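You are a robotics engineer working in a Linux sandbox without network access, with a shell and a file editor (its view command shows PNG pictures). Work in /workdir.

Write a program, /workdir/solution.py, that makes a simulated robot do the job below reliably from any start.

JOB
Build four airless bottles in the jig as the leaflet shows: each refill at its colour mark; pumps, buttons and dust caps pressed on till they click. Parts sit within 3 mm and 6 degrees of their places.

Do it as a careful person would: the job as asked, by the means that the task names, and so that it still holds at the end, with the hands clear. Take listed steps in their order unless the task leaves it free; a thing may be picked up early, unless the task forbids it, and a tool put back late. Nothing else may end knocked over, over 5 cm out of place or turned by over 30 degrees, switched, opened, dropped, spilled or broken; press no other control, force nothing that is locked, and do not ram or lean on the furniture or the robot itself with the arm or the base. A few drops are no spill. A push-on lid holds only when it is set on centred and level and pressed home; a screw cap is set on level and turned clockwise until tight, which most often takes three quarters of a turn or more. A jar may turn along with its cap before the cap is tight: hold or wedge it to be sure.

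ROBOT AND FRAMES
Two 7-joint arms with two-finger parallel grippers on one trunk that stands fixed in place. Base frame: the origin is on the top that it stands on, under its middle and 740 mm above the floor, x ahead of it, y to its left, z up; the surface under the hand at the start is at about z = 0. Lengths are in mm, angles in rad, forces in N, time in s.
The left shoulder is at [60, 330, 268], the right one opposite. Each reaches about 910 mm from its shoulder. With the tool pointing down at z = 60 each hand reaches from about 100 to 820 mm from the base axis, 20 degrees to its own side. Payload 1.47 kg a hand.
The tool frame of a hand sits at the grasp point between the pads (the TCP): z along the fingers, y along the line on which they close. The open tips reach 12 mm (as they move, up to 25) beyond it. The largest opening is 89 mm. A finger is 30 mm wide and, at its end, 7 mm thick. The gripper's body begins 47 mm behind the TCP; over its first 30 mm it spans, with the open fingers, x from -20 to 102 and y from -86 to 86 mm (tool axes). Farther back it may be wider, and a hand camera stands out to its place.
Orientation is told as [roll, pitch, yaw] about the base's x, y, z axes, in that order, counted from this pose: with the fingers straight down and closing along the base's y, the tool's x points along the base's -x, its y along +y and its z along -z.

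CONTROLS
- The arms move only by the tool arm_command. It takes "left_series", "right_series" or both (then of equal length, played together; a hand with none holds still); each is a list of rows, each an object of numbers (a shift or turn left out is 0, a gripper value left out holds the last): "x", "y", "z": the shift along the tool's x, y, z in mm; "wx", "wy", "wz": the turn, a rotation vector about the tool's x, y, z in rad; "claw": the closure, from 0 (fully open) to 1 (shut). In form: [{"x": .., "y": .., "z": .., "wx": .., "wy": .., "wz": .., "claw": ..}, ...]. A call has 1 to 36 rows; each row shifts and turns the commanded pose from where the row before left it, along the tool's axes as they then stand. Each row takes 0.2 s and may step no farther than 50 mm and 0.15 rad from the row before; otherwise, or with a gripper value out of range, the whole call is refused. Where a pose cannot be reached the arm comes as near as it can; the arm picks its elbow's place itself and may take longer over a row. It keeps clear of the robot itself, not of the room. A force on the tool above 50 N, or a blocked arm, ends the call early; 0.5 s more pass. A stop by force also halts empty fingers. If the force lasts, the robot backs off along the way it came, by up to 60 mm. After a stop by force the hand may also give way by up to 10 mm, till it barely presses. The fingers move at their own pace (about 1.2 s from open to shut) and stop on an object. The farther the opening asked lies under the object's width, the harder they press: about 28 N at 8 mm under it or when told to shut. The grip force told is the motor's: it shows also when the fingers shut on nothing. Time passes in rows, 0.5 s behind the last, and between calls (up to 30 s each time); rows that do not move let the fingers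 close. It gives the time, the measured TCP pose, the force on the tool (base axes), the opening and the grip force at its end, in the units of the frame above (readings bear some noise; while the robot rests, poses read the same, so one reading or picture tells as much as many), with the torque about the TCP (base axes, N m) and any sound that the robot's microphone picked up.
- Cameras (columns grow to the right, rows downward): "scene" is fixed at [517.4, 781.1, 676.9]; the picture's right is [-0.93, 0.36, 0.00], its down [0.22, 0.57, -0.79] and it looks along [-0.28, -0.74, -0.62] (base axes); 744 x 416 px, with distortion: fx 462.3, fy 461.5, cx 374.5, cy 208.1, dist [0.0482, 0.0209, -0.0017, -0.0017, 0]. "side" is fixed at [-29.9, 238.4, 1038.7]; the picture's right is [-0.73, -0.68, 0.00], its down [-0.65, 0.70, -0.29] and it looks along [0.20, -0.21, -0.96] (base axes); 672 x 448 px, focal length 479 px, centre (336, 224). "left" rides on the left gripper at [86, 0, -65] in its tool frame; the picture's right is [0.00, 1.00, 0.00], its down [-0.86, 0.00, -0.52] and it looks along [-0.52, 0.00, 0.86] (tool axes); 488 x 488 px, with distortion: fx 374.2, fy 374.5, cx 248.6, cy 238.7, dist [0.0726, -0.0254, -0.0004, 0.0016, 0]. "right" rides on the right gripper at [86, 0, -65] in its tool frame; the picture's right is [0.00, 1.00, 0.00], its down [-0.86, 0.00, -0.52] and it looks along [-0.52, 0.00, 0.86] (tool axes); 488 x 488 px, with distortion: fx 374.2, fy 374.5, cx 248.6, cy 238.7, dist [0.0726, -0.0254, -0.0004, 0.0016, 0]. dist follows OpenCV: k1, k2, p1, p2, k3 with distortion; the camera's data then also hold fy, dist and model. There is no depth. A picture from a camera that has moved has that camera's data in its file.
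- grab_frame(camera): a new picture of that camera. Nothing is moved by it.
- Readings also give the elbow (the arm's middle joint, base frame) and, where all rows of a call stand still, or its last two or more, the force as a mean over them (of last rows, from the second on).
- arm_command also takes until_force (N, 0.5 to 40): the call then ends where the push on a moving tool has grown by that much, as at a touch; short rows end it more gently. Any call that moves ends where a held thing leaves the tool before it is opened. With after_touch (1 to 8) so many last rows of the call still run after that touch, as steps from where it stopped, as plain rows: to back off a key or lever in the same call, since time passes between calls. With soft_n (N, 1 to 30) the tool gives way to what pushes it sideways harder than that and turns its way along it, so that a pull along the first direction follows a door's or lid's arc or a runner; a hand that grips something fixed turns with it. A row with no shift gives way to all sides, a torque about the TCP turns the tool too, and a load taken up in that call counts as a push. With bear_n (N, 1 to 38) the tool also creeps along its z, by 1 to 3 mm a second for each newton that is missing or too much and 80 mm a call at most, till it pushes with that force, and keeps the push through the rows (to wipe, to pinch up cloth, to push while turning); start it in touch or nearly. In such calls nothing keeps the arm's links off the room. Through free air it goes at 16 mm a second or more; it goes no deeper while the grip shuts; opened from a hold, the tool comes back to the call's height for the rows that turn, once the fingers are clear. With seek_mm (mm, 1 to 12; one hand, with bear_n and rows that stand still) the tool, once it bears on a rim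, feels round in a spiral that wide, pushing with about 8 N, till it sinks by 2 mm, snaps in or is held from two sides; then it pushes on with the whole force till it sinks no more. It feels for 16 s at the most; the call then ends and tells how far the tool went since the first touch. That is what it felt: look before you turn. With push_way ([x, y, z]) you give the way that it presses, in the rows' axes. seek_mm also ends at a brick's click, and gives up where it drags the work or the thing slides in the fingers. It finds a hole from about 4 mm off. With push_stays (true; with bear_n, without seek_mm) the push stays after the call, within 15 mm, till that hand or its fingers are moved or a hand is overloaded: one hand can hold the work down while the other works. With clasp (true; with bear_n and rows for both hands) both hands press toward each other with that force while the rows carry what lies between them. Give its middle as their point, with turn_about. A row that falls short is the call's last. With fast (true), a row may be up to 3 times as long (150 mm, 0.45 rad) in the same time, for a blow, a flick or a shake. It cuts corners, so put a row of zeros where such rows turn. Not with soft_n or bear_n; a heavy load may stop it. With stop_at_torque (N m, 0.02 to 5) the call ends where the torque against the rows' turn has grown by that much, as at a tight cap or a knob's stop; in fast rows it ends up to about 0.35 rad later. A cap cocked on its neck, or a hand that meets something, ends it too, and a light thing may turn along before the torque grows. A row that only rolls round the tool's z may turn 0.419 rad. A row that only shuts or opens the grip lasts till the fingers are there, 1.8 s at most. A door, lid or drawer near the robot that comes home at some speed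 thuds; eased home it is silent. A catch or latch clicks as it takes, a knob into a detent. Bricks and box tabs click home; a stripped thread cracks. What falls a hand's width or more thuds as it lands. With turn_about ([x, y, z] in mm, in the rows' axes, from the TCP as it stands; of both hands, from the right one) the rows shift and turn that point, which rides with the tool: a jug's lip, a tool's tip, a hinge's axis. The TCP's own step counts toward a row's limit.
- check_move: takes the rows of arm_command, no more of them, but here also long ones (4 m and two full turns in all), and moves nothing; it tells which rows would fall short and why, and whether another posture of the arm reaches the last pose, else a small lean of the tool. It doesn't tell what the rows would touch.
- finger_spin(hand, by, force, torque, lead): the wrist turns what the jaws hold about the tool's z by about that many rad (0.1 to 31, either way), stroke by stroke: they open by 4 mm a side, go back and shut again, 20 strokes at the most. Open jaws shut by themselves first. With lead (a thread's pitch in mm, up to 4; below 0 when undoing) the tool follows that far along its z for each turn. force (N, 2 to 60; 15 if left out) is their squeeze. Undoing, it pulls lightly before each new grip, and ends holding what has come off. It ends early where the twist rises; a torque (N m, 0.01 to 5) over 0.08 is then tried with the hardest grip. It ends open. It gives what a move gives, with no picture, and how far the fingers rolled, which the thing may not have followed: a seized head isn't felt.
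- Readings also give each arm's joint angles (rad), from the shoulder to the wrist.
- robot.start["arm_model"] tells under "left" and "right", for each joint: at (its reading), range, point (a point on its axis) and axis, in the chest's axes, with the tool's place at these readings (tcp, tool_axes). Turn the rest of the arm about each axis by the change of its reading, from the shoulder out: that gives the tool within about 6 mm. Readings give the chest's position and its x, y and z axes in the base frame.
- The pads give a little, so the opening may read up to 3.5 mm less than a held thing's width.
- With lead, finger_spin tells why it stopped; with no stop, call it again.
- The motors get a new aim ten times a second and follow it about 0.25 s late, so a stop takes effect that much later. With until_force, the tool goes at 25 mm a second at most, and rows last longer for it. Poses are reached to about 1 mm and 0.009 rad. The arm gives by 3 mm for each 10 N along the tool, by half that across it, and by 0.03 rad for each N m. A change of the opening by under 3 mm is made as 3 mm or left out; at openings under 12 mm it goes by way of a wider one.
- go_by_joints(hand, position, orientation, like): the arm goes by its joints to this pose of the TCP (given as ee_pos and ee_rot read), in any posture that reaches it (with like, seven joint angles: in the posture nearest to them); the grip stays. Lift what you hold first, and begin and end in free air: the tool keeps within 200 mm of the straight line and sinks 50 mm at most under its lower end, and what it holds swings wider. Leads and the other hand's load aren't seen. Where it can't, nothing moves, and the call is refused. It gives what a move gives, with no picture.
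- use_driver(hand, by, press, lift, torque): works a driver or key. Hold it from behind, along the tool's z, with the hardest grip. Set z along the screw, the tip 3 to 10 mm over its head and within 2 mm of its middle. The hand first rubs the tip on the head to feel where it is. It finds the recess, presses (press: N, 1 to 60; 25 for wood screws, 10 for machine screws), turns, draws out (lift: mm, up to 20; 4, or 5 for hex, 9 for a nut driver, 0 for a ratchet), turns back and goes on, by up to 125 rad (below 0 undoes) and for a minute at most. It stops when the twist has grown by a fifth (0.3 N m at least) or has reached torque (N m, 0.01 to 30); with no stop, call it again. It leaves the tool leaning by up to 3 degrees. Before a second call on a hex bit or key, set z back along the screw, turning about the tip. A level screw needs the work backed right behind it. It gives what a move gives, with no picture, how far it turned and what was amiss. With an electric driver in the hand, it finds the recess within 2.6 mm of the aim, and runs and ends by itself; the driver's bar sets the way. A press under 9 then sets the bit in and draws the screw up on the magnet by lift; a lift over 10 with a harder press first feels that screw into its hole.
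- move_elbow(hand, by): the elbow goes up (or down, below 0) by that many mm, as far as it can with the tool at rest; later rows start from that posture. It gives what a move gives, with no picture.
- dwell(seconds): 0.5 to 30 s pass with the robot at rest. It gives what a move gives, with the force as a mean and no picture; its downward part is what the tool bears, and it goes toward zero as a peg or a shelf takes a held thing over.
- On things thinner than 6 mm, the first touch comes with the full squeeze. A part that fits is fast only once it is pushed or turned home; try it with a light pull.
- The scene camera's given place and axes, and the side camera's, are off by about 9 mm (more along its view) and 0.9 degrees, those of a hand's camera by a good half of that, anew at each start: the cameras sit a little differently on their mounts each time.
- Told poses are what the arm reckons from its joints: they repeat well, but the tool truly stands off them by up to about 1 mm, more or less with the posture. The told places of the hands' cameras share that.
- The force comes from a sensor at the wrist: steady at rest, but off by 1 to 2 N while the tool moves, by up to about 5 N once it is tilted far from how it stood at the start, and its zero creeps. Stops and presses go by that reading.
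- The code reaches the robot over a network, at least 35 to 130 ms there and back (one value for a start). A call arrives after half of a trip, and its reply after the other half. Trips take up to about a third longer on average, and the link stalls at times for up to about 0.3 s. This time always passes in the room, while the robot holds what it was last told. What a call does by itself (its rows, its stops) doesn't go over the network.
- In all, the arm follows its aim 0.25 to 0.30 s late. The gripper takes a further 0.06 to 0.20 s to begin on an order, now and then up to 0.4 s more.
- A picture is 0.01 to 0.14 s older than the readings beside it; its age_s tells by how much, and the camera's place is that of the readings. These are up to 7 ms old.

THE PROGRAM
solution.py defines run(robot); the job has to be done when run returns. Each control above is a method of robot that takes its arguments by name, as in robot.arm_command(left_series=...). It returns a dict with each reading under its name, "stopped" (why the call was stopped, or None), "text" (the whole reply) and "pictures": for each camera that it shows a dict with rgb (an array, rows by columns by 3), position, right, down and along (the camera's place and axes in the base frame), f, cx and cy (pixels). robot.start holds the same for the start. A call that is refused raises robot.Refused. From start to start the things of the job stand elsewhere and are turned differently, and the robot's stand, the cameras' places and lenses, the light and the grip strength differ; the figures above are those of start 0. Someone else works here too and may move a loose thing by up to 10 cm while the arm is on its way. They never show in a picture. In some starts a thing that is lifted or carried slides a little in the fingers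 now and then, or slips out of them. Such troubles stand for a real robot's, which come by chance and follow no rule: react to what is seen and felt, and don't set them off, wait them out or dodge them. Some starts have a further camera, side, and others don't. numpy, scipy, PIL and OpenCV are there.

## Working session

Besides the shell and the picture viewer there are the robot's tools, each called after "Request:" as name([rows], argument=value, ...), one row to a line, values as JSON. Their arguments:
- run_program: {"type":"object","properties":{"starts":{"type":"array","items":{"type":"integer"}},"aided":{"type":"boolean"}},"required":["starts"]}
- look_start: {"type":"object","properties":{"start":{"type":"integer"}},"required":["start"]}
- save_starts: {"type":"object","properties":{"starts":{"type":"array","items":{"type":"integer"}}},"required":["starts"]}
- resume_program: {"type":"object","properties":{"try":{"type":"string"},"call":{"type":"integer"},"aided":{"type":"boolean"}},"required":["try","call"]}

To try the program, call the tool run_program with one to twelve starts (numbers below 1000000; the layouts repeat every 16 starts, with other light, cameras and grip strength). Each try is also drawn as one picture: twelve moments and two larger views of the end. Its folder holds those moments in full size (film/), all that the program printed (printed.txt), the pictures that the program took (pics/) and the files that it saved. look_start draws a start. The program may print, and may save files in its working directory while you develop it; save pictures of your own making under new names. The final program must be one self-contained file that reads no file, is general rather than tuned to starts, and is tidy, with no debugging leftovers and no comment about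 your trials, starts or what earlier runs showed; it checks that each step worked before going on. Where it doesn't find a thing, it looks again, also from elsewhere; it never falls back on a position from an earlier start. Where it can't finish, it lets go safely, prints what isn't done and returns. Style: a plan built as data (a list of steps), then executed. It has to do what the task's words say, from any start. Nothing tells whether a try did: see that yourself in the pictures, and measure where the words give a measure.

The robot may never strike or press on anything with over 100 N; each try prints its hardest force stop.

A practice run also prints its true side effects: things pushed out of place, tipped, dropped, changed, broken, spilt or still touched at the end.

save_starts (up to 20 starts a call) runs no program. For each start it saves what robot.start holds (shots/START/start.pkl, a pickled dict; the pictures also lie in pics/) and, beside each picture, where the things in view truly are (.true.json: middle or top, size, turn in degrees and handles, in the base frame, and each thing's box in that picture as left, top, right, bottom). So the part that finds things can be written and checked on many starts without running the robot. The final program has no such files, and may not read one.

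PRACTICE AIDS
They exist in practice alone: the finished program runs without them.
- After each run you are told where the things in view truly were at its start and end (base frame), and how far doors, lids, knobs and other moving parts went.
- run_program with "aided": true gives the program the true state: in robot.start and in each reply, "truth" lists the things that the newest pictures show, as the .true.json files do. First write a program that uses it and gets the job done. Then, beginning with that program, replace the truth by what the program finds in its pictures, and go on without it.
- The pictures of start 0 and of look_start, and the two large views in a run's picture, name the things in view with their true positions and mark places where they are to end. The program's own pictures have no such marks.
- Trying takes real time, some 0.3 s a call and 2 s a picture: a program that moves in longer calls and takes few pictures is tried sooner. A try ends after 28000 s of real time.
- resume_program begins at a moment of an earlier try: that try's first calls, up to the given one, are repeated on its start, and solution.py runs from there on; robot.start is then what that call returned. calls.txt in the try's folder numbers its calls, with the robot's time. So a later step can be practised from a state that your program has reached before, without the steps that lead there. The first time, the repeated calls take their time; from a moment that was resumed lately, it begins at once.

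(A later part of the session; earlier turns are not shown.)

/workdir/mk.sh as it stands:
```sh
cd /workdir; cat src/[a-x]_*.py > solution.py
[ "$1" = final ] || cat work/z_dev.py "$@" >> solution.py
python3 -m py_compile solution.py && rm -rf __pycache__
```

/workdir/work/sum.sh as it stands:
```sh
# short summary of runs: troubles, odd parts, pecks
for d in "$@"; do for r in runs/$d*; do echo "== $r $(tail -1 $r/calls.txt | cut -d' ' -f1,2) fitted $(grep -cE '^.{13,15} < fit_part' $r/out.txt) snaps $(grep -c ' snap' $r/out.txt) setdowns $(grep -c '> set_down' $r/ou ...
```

Request:
run_program(starts=[248])

```text
start 248: the program ran to its end; ended at 1110 s after 805 calls; force stops 0; side effects: none; picture: runs/042_start248/film.png
truly, at the start (base frame, mm): outer shell middle [219.0, 421.0, 47.0], turned -16.0 degrees; serum refill middle [318.0, 348.0, 50.0], turned 36.0 degrees; outer shell middle [310.0, 219.0, 47.0], turned -72.0 degrees; serum refill middle [164.0, 376.0, 50.0], turned -50.0 degrees; outer shell middle [378.0, 182.0, 47.0], turned -137.0 degrees; serum refill middle [424.0, 339.0, 50.0], turned 100.0 degrees; outer shell middle [222.0, 285.0, 47.0], turned -132.0 degrees; serum refill middle [274.0, 345.0, 50.0], turned -90.0 degrees; airless pump middle [121.0, 156.0, 23.0], turned 15.0 degrees; push button middle [149.0, 92.0, 19.0], turned -99.0 degrees; dust cap middle [105.0, -49.0, 16.0], turned -90.0 degrees; airless pump middle [353.0, -18.0, 28.0], turned 5.0 degrees; push button middle [294.0, -252.0, 19.0], turned -104.0 degrees; dust cap middle [320.0, -162.0, 27.0], turned -3.0 degrees; airless pump middle [414.0, -13.0, 28.0], turned 140.0 degrees; push button middle [277.0, -325.0, 19.0], turned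 162.0 degrees
truly, at the end (base frame, mm): outer shell middle [240.0, 162.0, 53.0], turned -17.0 degrees; serum refill middle [240.0, 162.0, 60.0], turned 6.0 degrees; outer shell middle [241.0, 39.0, 53.0], turned -117.0 degrees; serum refill middle [239.0, 101.0, 60.0], turned -99.0 degrees; outer shell middle [240.0, -23.0, 53.0], turned -121.0 degrees; serum refill middle [240.0, 38.0, 60.0], turned 23.0 degrees; outer shell middle [240.0, 101.0, 53.0], turned 124.0 degrees; serum refill middle [240.0, -24.0, 60.0], turned -162.0 degrees; airless pump middle [240.0, 162.0, 108.0], turned -31.0 degrees; push button middle [240.0, -23.0, 128.0], turned -90.0 degrees; dust cap middle [240.0, 162.0, 125.0], turned -61.0 degrees; airless pump middle [240.0, -23.0, 108.0], turned 5.0 degrees; push button middle [241.0, 39.0, 128.0], turned -90.0 degrees; dust cap middle [240.0, -23.0, 125.0], turned 12.0 degrees; airless pump middle [240.0, 101.0, 108.0], turned 140.0 degrees; push button middle [240.0, 162.0, 128.0], turned -89.0 degrees
```

```bash
cd /workdir; rm -rf snap/src_c9a; cp -r src snap/src_c9a; bash work/sum.sh 042; grep -c "nozzle_in" runs/042_start248/out.txt; grep "< nozzle_in" runs/042_start248/out.txt | awk '{print $1,$2,$6,$7}' | tr '\n' ';' | cut -c1-1500; sed -n 1,30p src/j_skill.py; sed -n 64,260p src/j_skill.py
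```

```text
== runs/042_start248 803 1110.2 fitted 20 snaps 12 setdowns 2 refused 2
[ 170 258.9] < press_home True 0.2s
48
[ 421 [ 2.98];[ 426 [ 0.00];[ 429 [ 5.03];[ 433 [ 0.33];[ 437 [ 0.00];[ 440 [ 2.98];[ 443 [ 6.09];[ 446 [ 0.51];[ 480 [ 2.90];[ 484 [ 6.23];[ 486 [ 4.40];[ 489 [ 1.20];[ 492 [ 4.71];[ 495 [ 2.88];[ 498 [ 5.59];[ 500 [ 0.28];[ 530 [ 2.86];[ 535 [ 0.37];[ 538 [ 4.71];[ 541 [ 1.43];[ 576 [ 2.97];[ 579 [ 0.35];[ 581 [ 5.39];[ 583 [ 1.24];


# --------------------------------------------------------------------------------- handling a part

SQUEEZE = 9.0           # how far under a part's width the fingers are told to close
HOVER = 22.0            # the gap between a part and its bottle while both are measured
HARDEST_PUSH = 42.0
# How far above its seat a part first meets what it goes into or over.
ENTRY = {SHELL: 22, REFILL: 70, PUMP: 10, BUTTON: 7, CAP: 28}
CLICKS = (PUMP, BUTTON, CAP)
# A part that stops nearer to its aim than this has not caught on an edge.
NEARLY_HOME = {SHELL: 5.0, REFILL: 5.0, PUMP: 6.0, BUTTON: 3.5, CAP: 4.3}
SIDE_STEPS = [radius * turn(a * UP) @ EX for radius, count in ((0, 1), (0.9, 6), (1.8, 10), (2.8, 12), (0, 1))
              for a in np.arange(count) * 2.4]


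def seat_of(world, shape, hole):
    return Part(shape, place(world.jig, (0, SLOTS[hole], shape.seat)), UP, world.colours[hole] if shape is REFILL else None)


def confirm(arm, part):
    """Measure a loose part anew from where the hand is; returns how far it was off."""
    seen = refit_at_rest(part, [arm.view()], arm.world.loose + arm.world.fitted)
    off = np.linalg.norm(seen.centre - part.centre)
    if seen.score < max(LIKELY, 0.65 * part.score) or off > 6:
        raise Trouble(f"the {part.shape.name} is not where it was seen")
    part.foot, part.axis, part.score = seen.foot, seen.axis, seen.score
    return off



def pick(move):
    """Take the part and lift it; if it can't be taken, the hand goes back the way it came and will try another grip."""
    arm = move.arm
    arm.go(move.above_pick)
    arm.set_opening(move.opening)
    above = arm.tool
    try:
        grasp(move)
    except Trouble:
        arm.missed.append(move.part.frame @ move.at_pick)
        let_go(arm, move.opening, above[:3, 3] - arm.tool[:3, 3])
        raise
    arm.world.loose.remove(move.part)
    arm.line(moved(arm.tool, move.lift), 20)
    check_hold(arm)


def measure_hold(arm, seat=None):
    """Look how the part lies in the fingers; returns how far the bottle with this seat stands off its place in the same view."""
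    check_hold(arm)
    view, expected, plan = arm.view(), arm.held, outline_plan(arm.held.shape, 2.5)
    points, tangents, weights = bottle_edges(arm.world, seat, view) if seat else (np.empty((0, 3)), np.empty((0, 3)), np.empty(0))
    weights = weights * view.shows(view.project(points))
    view.clear[:] = 1

    def held(values):
        return part_at(expected.shape, expected.centre + values[:3], turn(values[3:6] / 100) @ expected.axis)

    def outline(view, values):
        return joined([own_edges(view, values),
                       (points + values[6:], tangents, weights * ~held(values).carried(view.tool).hides(points, view.eye))])

    def own_edges(view, values):
        return visible_edges(held(values).carried(view.tool), view, plan, [])

    down = unit(-view.tool[2, :3] * [1, 0, 1])
    still, *slid = (fit_edges([view], outline, np.r_[slide * down, np.zeros(6)],
                              (*play, 0.3, 3, 0.3, 1.3, 1.3, 0.3), (2.5, 1.5, 1, 0.7, 0.5))
                    for slide, play in [(0, (1.2, 0.4, 0.1))] + [(slide, (1.2, 0.4, 1.5)) for slide in (0, 3, 6, 9, 13)])
    values = max([still] + [values for values in slid if values[:3] @ down > -0.7],
                 key=lambda values: edge_match([view], own_edges, values) - 0.008 * np.linalg.norm(values[:3]))
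    arm.held = held(values)
    arm.held.colour, arm.held.score = expected.colour, edge_match([view], own_edges, values)
    return values[6:]


def bottle_edges(world, seat, view):
    """The edges of what a part is to go into or onto."""
    below = [part for part in world.fitted if np.linalg.norm((part.foot - seat.foot)[:2]) < 10]
    if below:
        return joined([visible_edges(part, view, outline_plan(part.shape, 2.5), [p for p in world.fitted if p is not part])
                       for part in below[-2:]])
    points, tangents = joined([circle(seat.at(-seat.shape.seat), UP, HOLE_MOUTH, 40),
                               (place(world.jig, JIG_EDGES[0]), JIG_EDGES[1] @ world.jig[:3, :3].T)])
    covered = np.any([part.hides(points, view.eye) for part in world.fitted], 0)
    return points, tangents, 1.0 * (np.linalg.norm(points - seat.foot, axis=1) < 75) * ~covered


def tool_for(arm, goal):
    """The tool's pose, nearest to its present one, that puts the held part at the goal."""
    tool = arm.tool
    axes = swing(tool[:3, :3] @ arm.held.axis, goal.axis) @ tool[:3, :3]
    return pose(axes, goal.foot - axes @ arm.held.foot)


def aim(arm, seat):
    """Bring the held part over its seat, measuring both; returns the seat as the hand's camera has it."""
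    aimed = seat
    for _ in range(4):
        hover = moved(tool_for(arm, aimed), (ENTRY[seat.shape] + HOVER) * UP)
        arm.line(hover, 15)
        aimed = seat.carried(pose(origin=measure_hold(arm, seat)))
        after = moved(tool_for(arm, aimed), (ENTRY[seat.shape] + HOVER) * UP)
        if np.linalg.norm(after[:3, 3] - hover[:3, 3]) < 1.5 and angle(after[:3, 2], hover[:3, 2]) < 0.03:
            return aimed
    raise Trouble(f"the {seat.shape.name} doesn't keep still in the fingers")


def push(arm, home, force):
    """Push straight down through this tool pose in small steps till it clicks, or till the force or the travel is used up."""
    clicks, lead = arm.rig.clicks, moved(home, (arm.tool[2, 3] - home[2, 3]) * UP)
    for _ in range(40):
        offset = arm.tool[:3, 3] - home[:3, 3]
        if arm.rig.clicks > clicks or arm.force[2] > force or offset[2] < -4:
            break
        lead = moved(lead, -0.4 * offset * [1, 1, 0] - 1.5 * UP)
        arm.line(lead)
    arm.line(moved(home, (arm.tool[2, 3] - home[2, 3]) * UP), 6)


def feel_way_in(arm, target):
    """Lower the held part to the target, trying a little aside wherever it catches; returns the step aside that let it in.

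    The last try is in the middle again, and more lenient: what stops a part all round is its seat.
    """
    clicks, shape = arm.rig.clicks, arm.held.shape
    for count, aside in enumerate(SIDE_STEPS):
        near_enough = NEARLY_HOME[shape] + 2.5 * (count == len(SIDE_STEPS) - 1)
        arm.line(moved(target, aside + (arm.tool[2, 3] - target[2, 3] + 2.5 * (count > 0)) * UP))
        if any(arm.feel_to(moved(target, aside), force) < near_enough or arm.rig.clicks > clicks for force in (5, 7)):
            return aside
        check_hold(arm)
        arm.line(moved(arm.tool, 1.5 * UP))
    raise Trouble(f"the {shape.name} doesn't go in")


def insert(move, seat):
    """Put the held part on its seat and press it home; tells whether it has clicked."""
    arm, shape, clicks = move.arm, seat.shape, move.arm.rig.clicks
    arm.go(move.above_goal)
    home = tool_for(arm, aim(arm, seat))
    target = moved(home, FREE_FALL.get(shape, -1.0) * UP)
    if arm.world.room_for(moved(target, 3 * UP), gripper_balls(arm.opening)) < -2:
        raise Trouble(f"the {shape.name} has shifted too far in the fingers")
    arm.line(moved(home, (ENTRY[shape] + 4) * UP), 10)
    home = moved(home, feel_way_in(arm, target))
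    if shape in CLICKS and arm.rig.clicks == clicks:
        push(arm, home, HARDEST_PUSH)
    let_go(arm, move.opening, 60 * UP)
    return arm.rig.clicks > clicks


def set_down(arm, goal, above_goal, opening):
    """Put the held part down on the mat and note how it has come to rest; a lying one still points the same way."""
    world = arm.world
    arm.go(above_goal)
    measure_hold(arm)
    target = tool_for(arm, goal)
    arm.line(moved(target, 14 * UP), 20)
    if arm.feel_to(moved(target, -8 * UP), 3) > 16:
        raise Trouble(f"something is in the way of the {goal.shape.name}")
    part = arm.held.carried(arm.tool)
    let_go(arm, opening, CRUISE * UP)
    world.loose.append(part)
    review(arm.rig, part.centre, look_round(arm.rig, part.centre, part.axis))
    for i, seen in enumerate(world.loose):
        if (seen.shape is part.shape and seen.shape.plain and abs(seen.axis[2]) < 0.3
                and seen.axis @ part.axis < -0.8 and seen.gap(part.centre) < 10):
            world.loose[i] = seen.turned_over()


def put_aside(arm):
    """Put down whatever the hand holds."""
    held, opening = arm.held, min(arm.held.width + 12, WIDEST)
    for tilt, drop in ((0, 2), (0.3, 4), (np.pi / 2, 4), (0.8, 6)):
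        goals = resting_places(arm.world, held.carried(arm.tool), tilt, drop)
        frames = np.array([goal.frame @ ROLLS @ inverse(held.frame) for goal in goals]).reshape(-1, 4, 4)
        if options := goals and approaches(arm, frames, gripper_balls(opening)):
            i, _, _, above_goal = options[0]
            return set_down(arm, goals[i // len(ROLLS)], above_goal, opening)
    raise NoWay(f"there is no room to put the {held.shape.name} down")


def press_home(rig, seat):
    """Feel for the part on this seat with the fingertips and press on it; tells whether it clicks or sits as low as it should."""
    arm, clicks = arms_near(rig, seat.foot)[0], rig.clicks
    top = seat.at(seat.shape.bands[1][2] if seat.shape is PUMP else seat.shape.height)
    arm.reach([pose(tool_axes(yaw), top + 110 * UP) for yaw in YAWS])
    arm.set_opening({SHELL: 20, PUMP: 10}.get(seat.shape, 0))
    home = pose(arm.tool[:3, :3], top + tip_reach(arm.opening) * UP)
    if arm.feel_to(moved(home, 30 * UP)) < 2 and arm.feel_to(home) < 16:
        push(arm, home, HARDEST_PUSH if seat.shape in CLICKS else 12)
    height = arm.tool[2, 3] - home[2, 3]
    arm.line(moved(home, 85 * UP))
    return rig.clicks > clicks or -2 < height < (0.8 if seat.shape in CLICKS else 2)


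def come_free(arm):
    """After a mishap: open the fingers if the part is gone or already sits in its bottle, and rise."""
    over_jig = arm.world.over_jig(arm.tool[:3, 3], 30)
    if arm.held is not None:
        part = arm.held.carried(arm.tool)
        seated = part.upright and any(np.linalg.norm(part.foot - seat_of(arm.world, part.shape, hole).foot) < 4
                                      for hole in range(len(SLOTS)))
        if seated or abs(arm.opening - arm.held.width) > 3.5:
            arm.set_opening(max(arm.opening, arm.held.width + 6))
            arm.held = None
    lowest = (place(arm.tool, arm.load()[:, :3])[:, 2] - arm.load()[:, 3]).min()
    needed = JIG_TOP + CAP.seat + CAP.height + 20 if over_jig else CRUISE + 5
    if lowest < needed:
        with suppress(NoWay):
            arm.feel_to(moved(arm.tool, (needed - lowest) * UP), 20)
```

```bash
cd /workdir; grep -n -A2 REFUSED runs/042_start248/out.txt | cut -c1-330; bash mk.sh final; python3 work/lint.py; wc solution.py
```

```text
279:[ 270  414.5] REFUSED go_by_joints it found no way there; nothing moved {'left': array([ 0.69, -0.9 , -0.72,  2.47,  2.12, -0.78, -1.22]), 'right': array([-0.04, -0.62, -0.01,  1.87, -0.01,  1.88, -2.66])} left [ 0.77 -0.74 -0.4   2.54  1.14  0.2   0.01] [497.75 189.96 440.16]
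280:[ 271  416.1] REFUSED go_by_joints it found no way there; nothing moved {'left': array([ 0.74, -0.82, -0.56,  2.49,  1.68, -0.3 , -0.66]), 'right': array([-0.04, -0.62, -0.01,  1.87, -0.01,  1.88, -2.66])} left [ 0.77 -0.74 -0.4   2.54  1.14  0.2   0.01] [497.75 189.96 440.16]
281-[ 274  422.2]   > aim left refill[240.1 100.8  59.6]green(0.00)
282-[ 275  423.2]       . l 2  [243.9 102.9 198.2] F [-0.4  1.2 -0.3] w 26.0   
unused top/def: [('run', 2141)]
unused in standing_axes 1164 ['spot', 'world']
unused in leaning_axes 1183 ['spot', 'world']
unused in outline 1003 ['view']
unused in outline 1042 ['view']
attrs never read: []
lines 2148 max len 130 over 120: 77 over 130: 0
[(2137, 'print(f"{step.title}: {mishap}")'), (2146, 'print("Not done: " + "; ".join(step.title for step in plan[done:len(plan) - clear]))')]
  2147  13585 107641 solution.py
```

Request:
run_program(starts=[300,301,302,303,304,305])

```text
start 300: the program ran to its end; ended at 965 s after 679 calls; force stops 0; side effects: none; picture: runs/043_start300/film.png
truly, at the start (base frame, mm): outer shell middle [162.0, 210.0, 37.0], turned -174.0 degrees; serum refill middle [371.0, 327.0, 50.0], turned 44.0 degrees; outer shell middle [393.0, -113.0, 47.0], turned 133.0 degrees; serum refill middle [171.0, 340.0, 40.0], turned 58.0 degrees; outer shell middle [373.0, 152.0, 47.0], turned -106.0 degrees; serum refill middle [456.0, 295.0, 50.0], turned -90.0 degrees; outer shell middle [476.0, -4.0, 47.0], turned 104.0 degrees; serum refill middle [304.0, 332.0, 50.0], turned -46.0 degrees; airless pump middle [234.0, -342.0, 28.0], turned 15.0 degrees; push button middle [220.0, -245.0, 19.0], turned 119.0 degrees; dust cap middle [204.0, -102.0, 27.0], turned -26.0 degrees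; airless pump middle [381.0, -60.0, 28.0], turned 176.0 degrees; push button middle [434.0, -312.0, 19.0], turned -60.0 degrees; dust cap middle [419.0, -406.0, 27.0], turned 129.0 degrees; airless pump middle [272.0, -147.0, 28.0], turned 80.0 degrees; push button middle [315.0, -318.0, 19.0], turned 15.0 degrees
truly, at the end (base frame, mm): outer shell middle [290.0, 113.0, 53.0], turned 176.0 degrees; serum refill middle [289.0, 113.0, 60.0], turned 2.0 degrees; outer shell middle [290.0, -73.0, 53.0], turned 149.0 degrees; serum refill middle [290.0, 51.0, 60.0], turned 43.0 degrees; outer shell middle [290.0, -10.0, 53.0], turned 164.0 degrees; serum refill middle [289.0, -10.0, 60.0], turned -119.0 degrees; outer shell middle [290.0, 51.0, 53.0], turned 118.0 degrees; serum refill middle [290.0, -74.0, 60.0], turned -106.0 degrees; airless pump middle [290.0, 113.0, 108.0], turned 47.0 degrees; push button middle [290.0, -73.0, 128.0], turned -91.0 degrees; dust cap middle [290.0, -73.0, 125.0], turned -56.0 degrees; airless pump middle [290.0, 51.0, 108.0], turned -139.0 degrees; push button middle [290.0, 113.0, 128.0], turned -89.0 degrees; dust cap middle [290.0, 51.0, 125.0], turned -171.0 degrees; airless pump middle [290.0, -73.0, 108.0], turned 110.0 degrees; push button middle [290.0, -10.0, 128.0], turned -91.0 degrees

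start 301: the program ran to its end; ended at 1354 s after 966 calls; force stops 0; side effects: none; picture: runs/043_start301/film.png
truly, at the start (base frame, mm): outer shell middle [159.0, 212.0, 47.0], turned -34.0 degrees; serum refill middle [360.0, 448.0, 50.0], turned 28.0 degrees; outer shell middle [344.0, 116.0, 47.0], turned 35.0 degrees; serum refill middle [97.0, 413.0, 13.0], turned 93.0 degrees; outer shell middle [309.0, 239.0, 47.0], turned 55.0 degrees; serum refill middle [440.0, 449.0, 50.0], turned 79.0 degrees; outer shell middle [239.0, 348.0, 47.0], turned -22.0 degrees; serum refill middle [265.0, 419.0, 50.0], turned -87.0 degrees; airless pump middle [207.0, -46.0, 28.0], turned -52.0 degrees; push button middle [113.0, 53.0, 9.0], turned 116.0 degrees; dust cap middle [118.0, -173.0, 17.0], turned 149.0 degrees; airless pump middle [341.0, 61.0, 28.0], turned -89.0 degrees; push button middle [411.0, -73.0, 19.0], turned -95.0 degrees; dust cap middle [230.0, -232.0, 27.0], turned 170.0 degrees; airless pump middle [428.0, 272.0, 28.0], turned 171.0 degrees; push button middle [415.0, -224.0, 19.0], turned 161.0 degrees
truly, at the end (base frame, mm): outer shell middle [240.0, 139.0, 53.0], turned -19.0 degrees; serum refill middle [240.0, 264.0, 60.0], turned -15.0 degrees; outer shell middle [240.0, 77.0, 53.0], turned 6.0 degrees; serum refill middle [240.0, 202.0, 60.0], turned 23.0 degrees; outer shell middle [240.0, 202.0, 53.0], turned -25.0 degrees; serum refill middle [239.0, 139.0, 60.0], turned 96.0 degrees; outer shell middle [240.0, 263.0, 53.0], turned -7.0 degrees; serum refill middle [240.0, 77.0, 60.0], turned -143.0 degrees; airless pump middle [240.0, 139.0, 108.0], turned -37.0 degrees; push button middle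 [240.0, 77.0, 128.0], turned -88.0 degrees; dust cap middle [240.0, 77.0, 125.0], turned -136.0 degrees; airless pump middle [240.0, 77.0, 108.0], turned -98.0 degrees; push button middle [240.0, 139.0, 128.0], turned -90.0 degrees; dust cap middle [240.0, 139.0, 125.0], turned -157.0 degrees; airless pump middle [240.0, 202.0, 108.0], turned 156.0 degrees; push button middle [240.0, 263.0, 128.0], turned -90.0 degrees
fit the pump of bottle 1: the left arm was stopped in row 5 (left hand): the held thing left the tool; the commanded pose is now the measured one

start 302: the program ran to its end; ended at 958 s after 693 calls; force stops 0; side effects: none; picture: runs/043_start302/film.png
truly, at the start (base frame, mm): outer shell middle [233.0, 305.0, 47.0], turned -162.0 degrees; serum refill middle [344.0, 443.0, 50.0], turned -2.0 degrees; outer shell middle [480.0, 138.0, 47.0], turned 126.0 degrees; serum refill middle [189.0, 382.0, 50.0], turned -61.0 degrees; outer shell middle [398.0, 270.0, 47.0], turned 127.0 degrees; serum refill middle [455.0, 371.0, 50.0], turned -179.0 degrees; outer shell middle [463.0, 266.0, 47.0], turned 67.0 degrees; serum refill middle [324.0, 395.0, 50.0], turned -90.0 degrees; airless pump middle [225.0, -285.0, 28.0], turned -18.0 degrees; push button middle [197.0, 61.0, 19.0], turned 139.0 degrees; dust cap middle [208.0, -53.0, 27.0], turned 114.0 degrees; airless pump middle [279.0, -50.0, 28.0], turned 36.0 degrees; push button middle [408.0, -307.0, 19.0], turned -127.0 degrees; dust cap middle [353.0, -310.0, 27.0], turned 24.0 degrees; airless pump middle [468.0, 39.0, 28.0], turned -5.0 degrees; push button middle [496.0, -223.0, 19.0], turned -172.0 degrees
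truly, at the end (base frame, mm): outer shell middle [290.0, 151.0, 53.0], turned -178.0 degrees; serum refill middle [290.0, 213.0, 60.0], turned 10.0 degrees; outer shell middle [290.0, 27.0, 53.0], turned 81.0 degrees; serum refill middle [290.0, 150.0, 60.0], turned 105.0 degrees; outer shell middle [290.0, 89.0, 53.0], turned 127.0 degrees; serum refill middle [290.0, 89.0, 60.0], turned 152.0 degrees; outer shell middle [290.0, 213.0, 53.0], turned 98.0 degrees; serum refill middle [290.0, 26.0, 60.0], turned -151.0 degrees; airless pump middle [290.0, 213.0, 108.0], turned 12.0 degrees; push button middle [290.0, 27.0, 128.0], turned -89.0 degrees; dust cap middle [290.0, 27.0, 125.0], turned 129.0 degrees; airless pump middle [290.0, 27.0, 108.0], turned 37.0 degrees; push button middle [290.0, 213.0, 128.0], turned -90.0 degrees; dust cap middle [290.0, 151.0, 125.0], turned 84.0 degrees; airless pump middle [290.0, 151.0, 108.0], turned -20.0 degrees; push button middle [290.0, 151.0, 128.0], turned -91.0 degrees

start 303: the program ran to its end; ended at 1171 s after 826 calls; force stops 0; side effects: none; picture: runs/043_start303/film.png
truly, at the start (base frame, mm): outer shell middle [108.0, 50.0, 37.0], turned 159.0 degrees; serum refill middle [320.0, 275.0, 50.0], turned 153.0 degrees; outer shell middle [385.0, 35.0, 47.0], turned 156.0 degrees; serum refill middle [211.0, 292.0, 50.0], turned -83.0 degrees; outer shell middle [321.0, -104.0, 47.0], turned -59.0 degrees; serum refill middle [456.0, 290.0, 50.0], turned 103.0 degrees; outer shell middle [244.0, 144.0, 47.0], turned 8.0 degrees; serum refill middle [274.0, 245.0, 50.0], turned -90.0 degrees; airless pump middle [150.0, -10.0, 28.0], turned -53.0 degrees; push button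 middle [160.0, -277.0, 19.0], turned 42.0 degrees; dust cap middle [161.0, -81.0, 27.0], turned 110.0 degrees; airless pump middle [405.0, -209.0, 28.0], turned 133.0 degrees; push button middle [355.0, -450.0, 19.0], turned 107.0 degrees; dust cap middle [264.0, -387.0, 27.0], turned -160.0 degrees; airless pump middle [436.0, -129.0, 28.0], turned -21.0 degrees; push button middle [352.0, -343.0, 19.0], turned 12.0 degrees
truly, at the end (base frame, mm): outer shell middle [241.0, -60.0, 53.0], turned 68.0 degrees; serum refill middle [241.0, 63.0, 60.0], turned 118.0 degrees; outer shell middle [241.0, 63.0, 53.0], turned -116.0 degrees; serum refill middle [240.0, 1.0, 60.0], turned -119.0 degrees; outer shell middle [241.0, -123.0, 53.0], turned -30.0 degrees; serum refill middle [240.0, -60.0, 60.0], turned 39.0 degrees; outer shell middle [241.0, 1.0, 53.0], turned -5.0 degrees; serum refill middle [241.0, -123.0, 60.0], turned -131.0 degrees; airless pump middle [241.0, -123.0, 108.0], turned -65.0 degrees; push button middle [241.0, -123.0, 128.0], turned -90.0 degrees; dust cap middle [241.0, -123.0, 125.0], turned 20.0 degrees; airless pump middle [241.0, 1.0, 108.0], turned 179.0 degrees; push button middle [241.0, 63.0, 128.0], turned -92.0 degrees; dust cap middle [241.0, 1.0, 125.0], turned -85.0 degrees; airless pump middle [241.0, -60.0, 108.0], turned -10.0 degrees; push button middle [241.0, 1.0, 128.0], turned -90.0 degrees
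fit the pump of bottle 2: the pump is not where it was seen

start 304: the program ran to its end; ended at 1196 s after 882 calls; force stops 0; side effects: none; picture: runs/043_start304/film.png
truly, at the start (base frame, mm): outer shell middle [168.0, 251.0, 37.0], turned 32.0 degrees; serum refill middle [355.0, 424.0, 50.0], turned 123.0 degrees; outer shell middle [484.0, 225.0, 47.0], turned 118.0 degrees; serum refill middle [138.0, 420.0, 13.0], turned -91.0 degrees; outer shell middle [457.0, 166.0, 47.0], turned 3.0 degrees; serum refill middle [445.0, 365.0, 50.0], turned -105.0 degrees; outer shell middle [361.0, 50.0, 47.0], turned -78.0 degrees; serum refill middle [301.0, 367.0, 50.0], turned -80.0 degrees; airless pump middle [175.0, -270.0, 23.0], turned -171.0 degrees; push button middle [196.0, 55.0, 19.0], turned -53.0 degrees; dust cap middle [212.0, 119.0, 27.0], turned 22.0 degrees; airless pump middle [480.0, -7.0, 28.0], turned 165.0 degrees; push button middle [327.0, -206.0, 19.0], turned -148.0 degrees; dust cap middle [395.0, -128.0, 27.0], turned 180.0 degrees; airless pump middle [426.0, 79.0, 28.0], turned -158.0 degrees; push button middle [335.0, -267.0, 19.0], turned 165.0 degrees
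truly, at the end (base frame, mm): outer shell middle [290.0, 151.0, 53.0], turned -34.0 degrees; serum refill middle [290.0, 213.0, 60.0], turned 77.0 degrees; outer shell middle [291.0, 213.0, 53.0], turned 151.0 degrees; serum refill middle [290.0, 150.0, 60.0], turned 145.0 degrees; outer shell middle [291.0, 89.0, 53.0], turned 16.0 degrees; serum refill middle [291.0, 88.0, 60.0], turned -133.0 degrees; outer shell middle [290.0, 27.0, 53.0], turned -18.0 degrees; serum refill middle [291.0, 28.0, 60.0], turned -138.0 degrees; airless pump middle [291.0, 213.0, 108.0], turned 36.0 degrees; push button middle [290.0, 27.0, 128.0], turned -91.0 degrees; dust cap middle [290.0, 27.0, 125.0], turned -23.0 degrees; airless pump middle [290.0, 151.0, 108.0], turned 167.0 degrees; push button middle [290.0, 151.0, 128.0], turned -88.0 degrees; dust cap middle [291.0, 89.0, 125.0], turned -173.0 degrees; airless pump middle [291.0, 89.0, 108.0], turned 172.0 degrees; push button middle [291.0, 213.0, 128.0], turned -89.0 degrees
fit the dust cap of bottle 2: the dust cap is not where it was seen

start 305: the program ran to its end; ended at 884 s after 659 calls; force stops 0; side effects: none; picture: runs/043_start305/film.png
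truly, at the start (base frame, mm): outer shell middle [164.0, 224.0, 37.0], turned 137.0 degrees; serum refill middle [382.0, 229.0, 50.0], turned 14.0 degrees; outer shell middle [370.0, -178.0, 47.0], turned -26.0 degrees; serum refill middle [238.0, 230.0, 50.0], turned 159.0 degrees; outer shell middle [390.0, -81.0, 47.0], turned -91.0 degrees; serum refill middle [431.0, 203.0, 50.0], turned -144.0 degrees; outer shell middle [414.0, 142.0, 47.0], turned -18.0 degrees; serum refill middle [330.0, 241.0, 50.0], turned -96.0 degrees; airless pump middle [206.0, -39.0, 28.0], turned -164.0 degrees; push button middle [207.0, -269.0, 19.0], turned 104.0 degrees; dust cap middle [196.0, -473.0, 27.0], turned -114.0 degrees; airless pump middle [391.0, 58.0, 28.0], turned 77.0 degrees; push button middle [371.0, -473.0, 19.0], turned -151.0 degrees; dust cap middle [492.0, -472.0, 27.0], turned 173.0 degrees; airless pump middle [428.0, -129.0, 28.0], turned 79.0 degrees; push button middle [495.0, -340.0, 19.0], turned 60.0 degrees
truly, at the end (base frame, mm): outer shell middle [290.0, 14.0, 53.0], turned 123.0 degrees; serum refill middle [290.0, 13.0, 60.0], turned 16.0 degrees; outer shell middle [290.0, -172.0, 53.0], turned -55.0 degrees; serum refill middle [290.0, -48.0, 60.0], turned 130.0 degrees; outer shell middle [291.0, -110.0, 53.0], turned -151.0 degrees; serum refill middle [291.0, -110.0, 60.0], turned -123.0 degrees; outer shell middle [290.0, -48.0, 53.0], turned -59.0 degrees; serum refill middle [290.0, -172.0, 60.0], turned -123.0 degrees; airless pump middle [291.0, -110.0, 108.0], turned -178.0 degrees; push button middle [290.0, -172.0, 128.0], turned -90.0 degrees; dust cap middle [290.0, -48.0, 125.0], turned -55.0 degrees; airless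 pump middle [290.0, -48.0, 108.0], turned 48.0 degrees; push button middle [290.0, 14.0, 128.0], turned -89.0 degrees; dust cap middle [290.0, 14.0, 125.0], turned -37.0 degrees; airless pump middle [290.0, -172.0, 108.0], turned 66.0 degrees; push button middle [291.0, -110.0, 128.0], turned -87.0 degrees
```

```bash
cd /workdir; cat work/v_end.py; python3 work/v_end.py 043
```

```text
import cv2, glob, json, sys, numpy as np
run = sys.argv[1]
rows = []
for d in sorted(glob.glob(f'/workdir/runs/{run}_start*')):
    f = cv2.imread(sorted(glob.glob(d + '/film/*.png'))[-1])
    a = cv2.resize(f[60:340, 150:500], (500, 400), interpolation=cv2.INTER_CUBIC)
    a = np.clip(a.astype(np.float32) * 1.3, 0, 255).astype(np.uint8)
    pics = sorted(glob.glob(d + '/pics/*.png'), key=lambda p: int(p.split('/')[-1].split('_')[0]))
    b = cv2.resize(cv2.imread(pics[-1]), (400, 400))
    t = np.hstack([a, b]); cv2.putText(t, d.split('start')[-1], (5, 25), 0, 0.8, (0, 255, 255), 2)
    rows.append(t)
if len(rows) % 2: rows.append(rows[0] * 0)
cv2.imwrite('/workdir/work/m.png', np.vstack([np.hstack(rows[i:i + 2]) for i in range(0, len(rows), 2)]))
```

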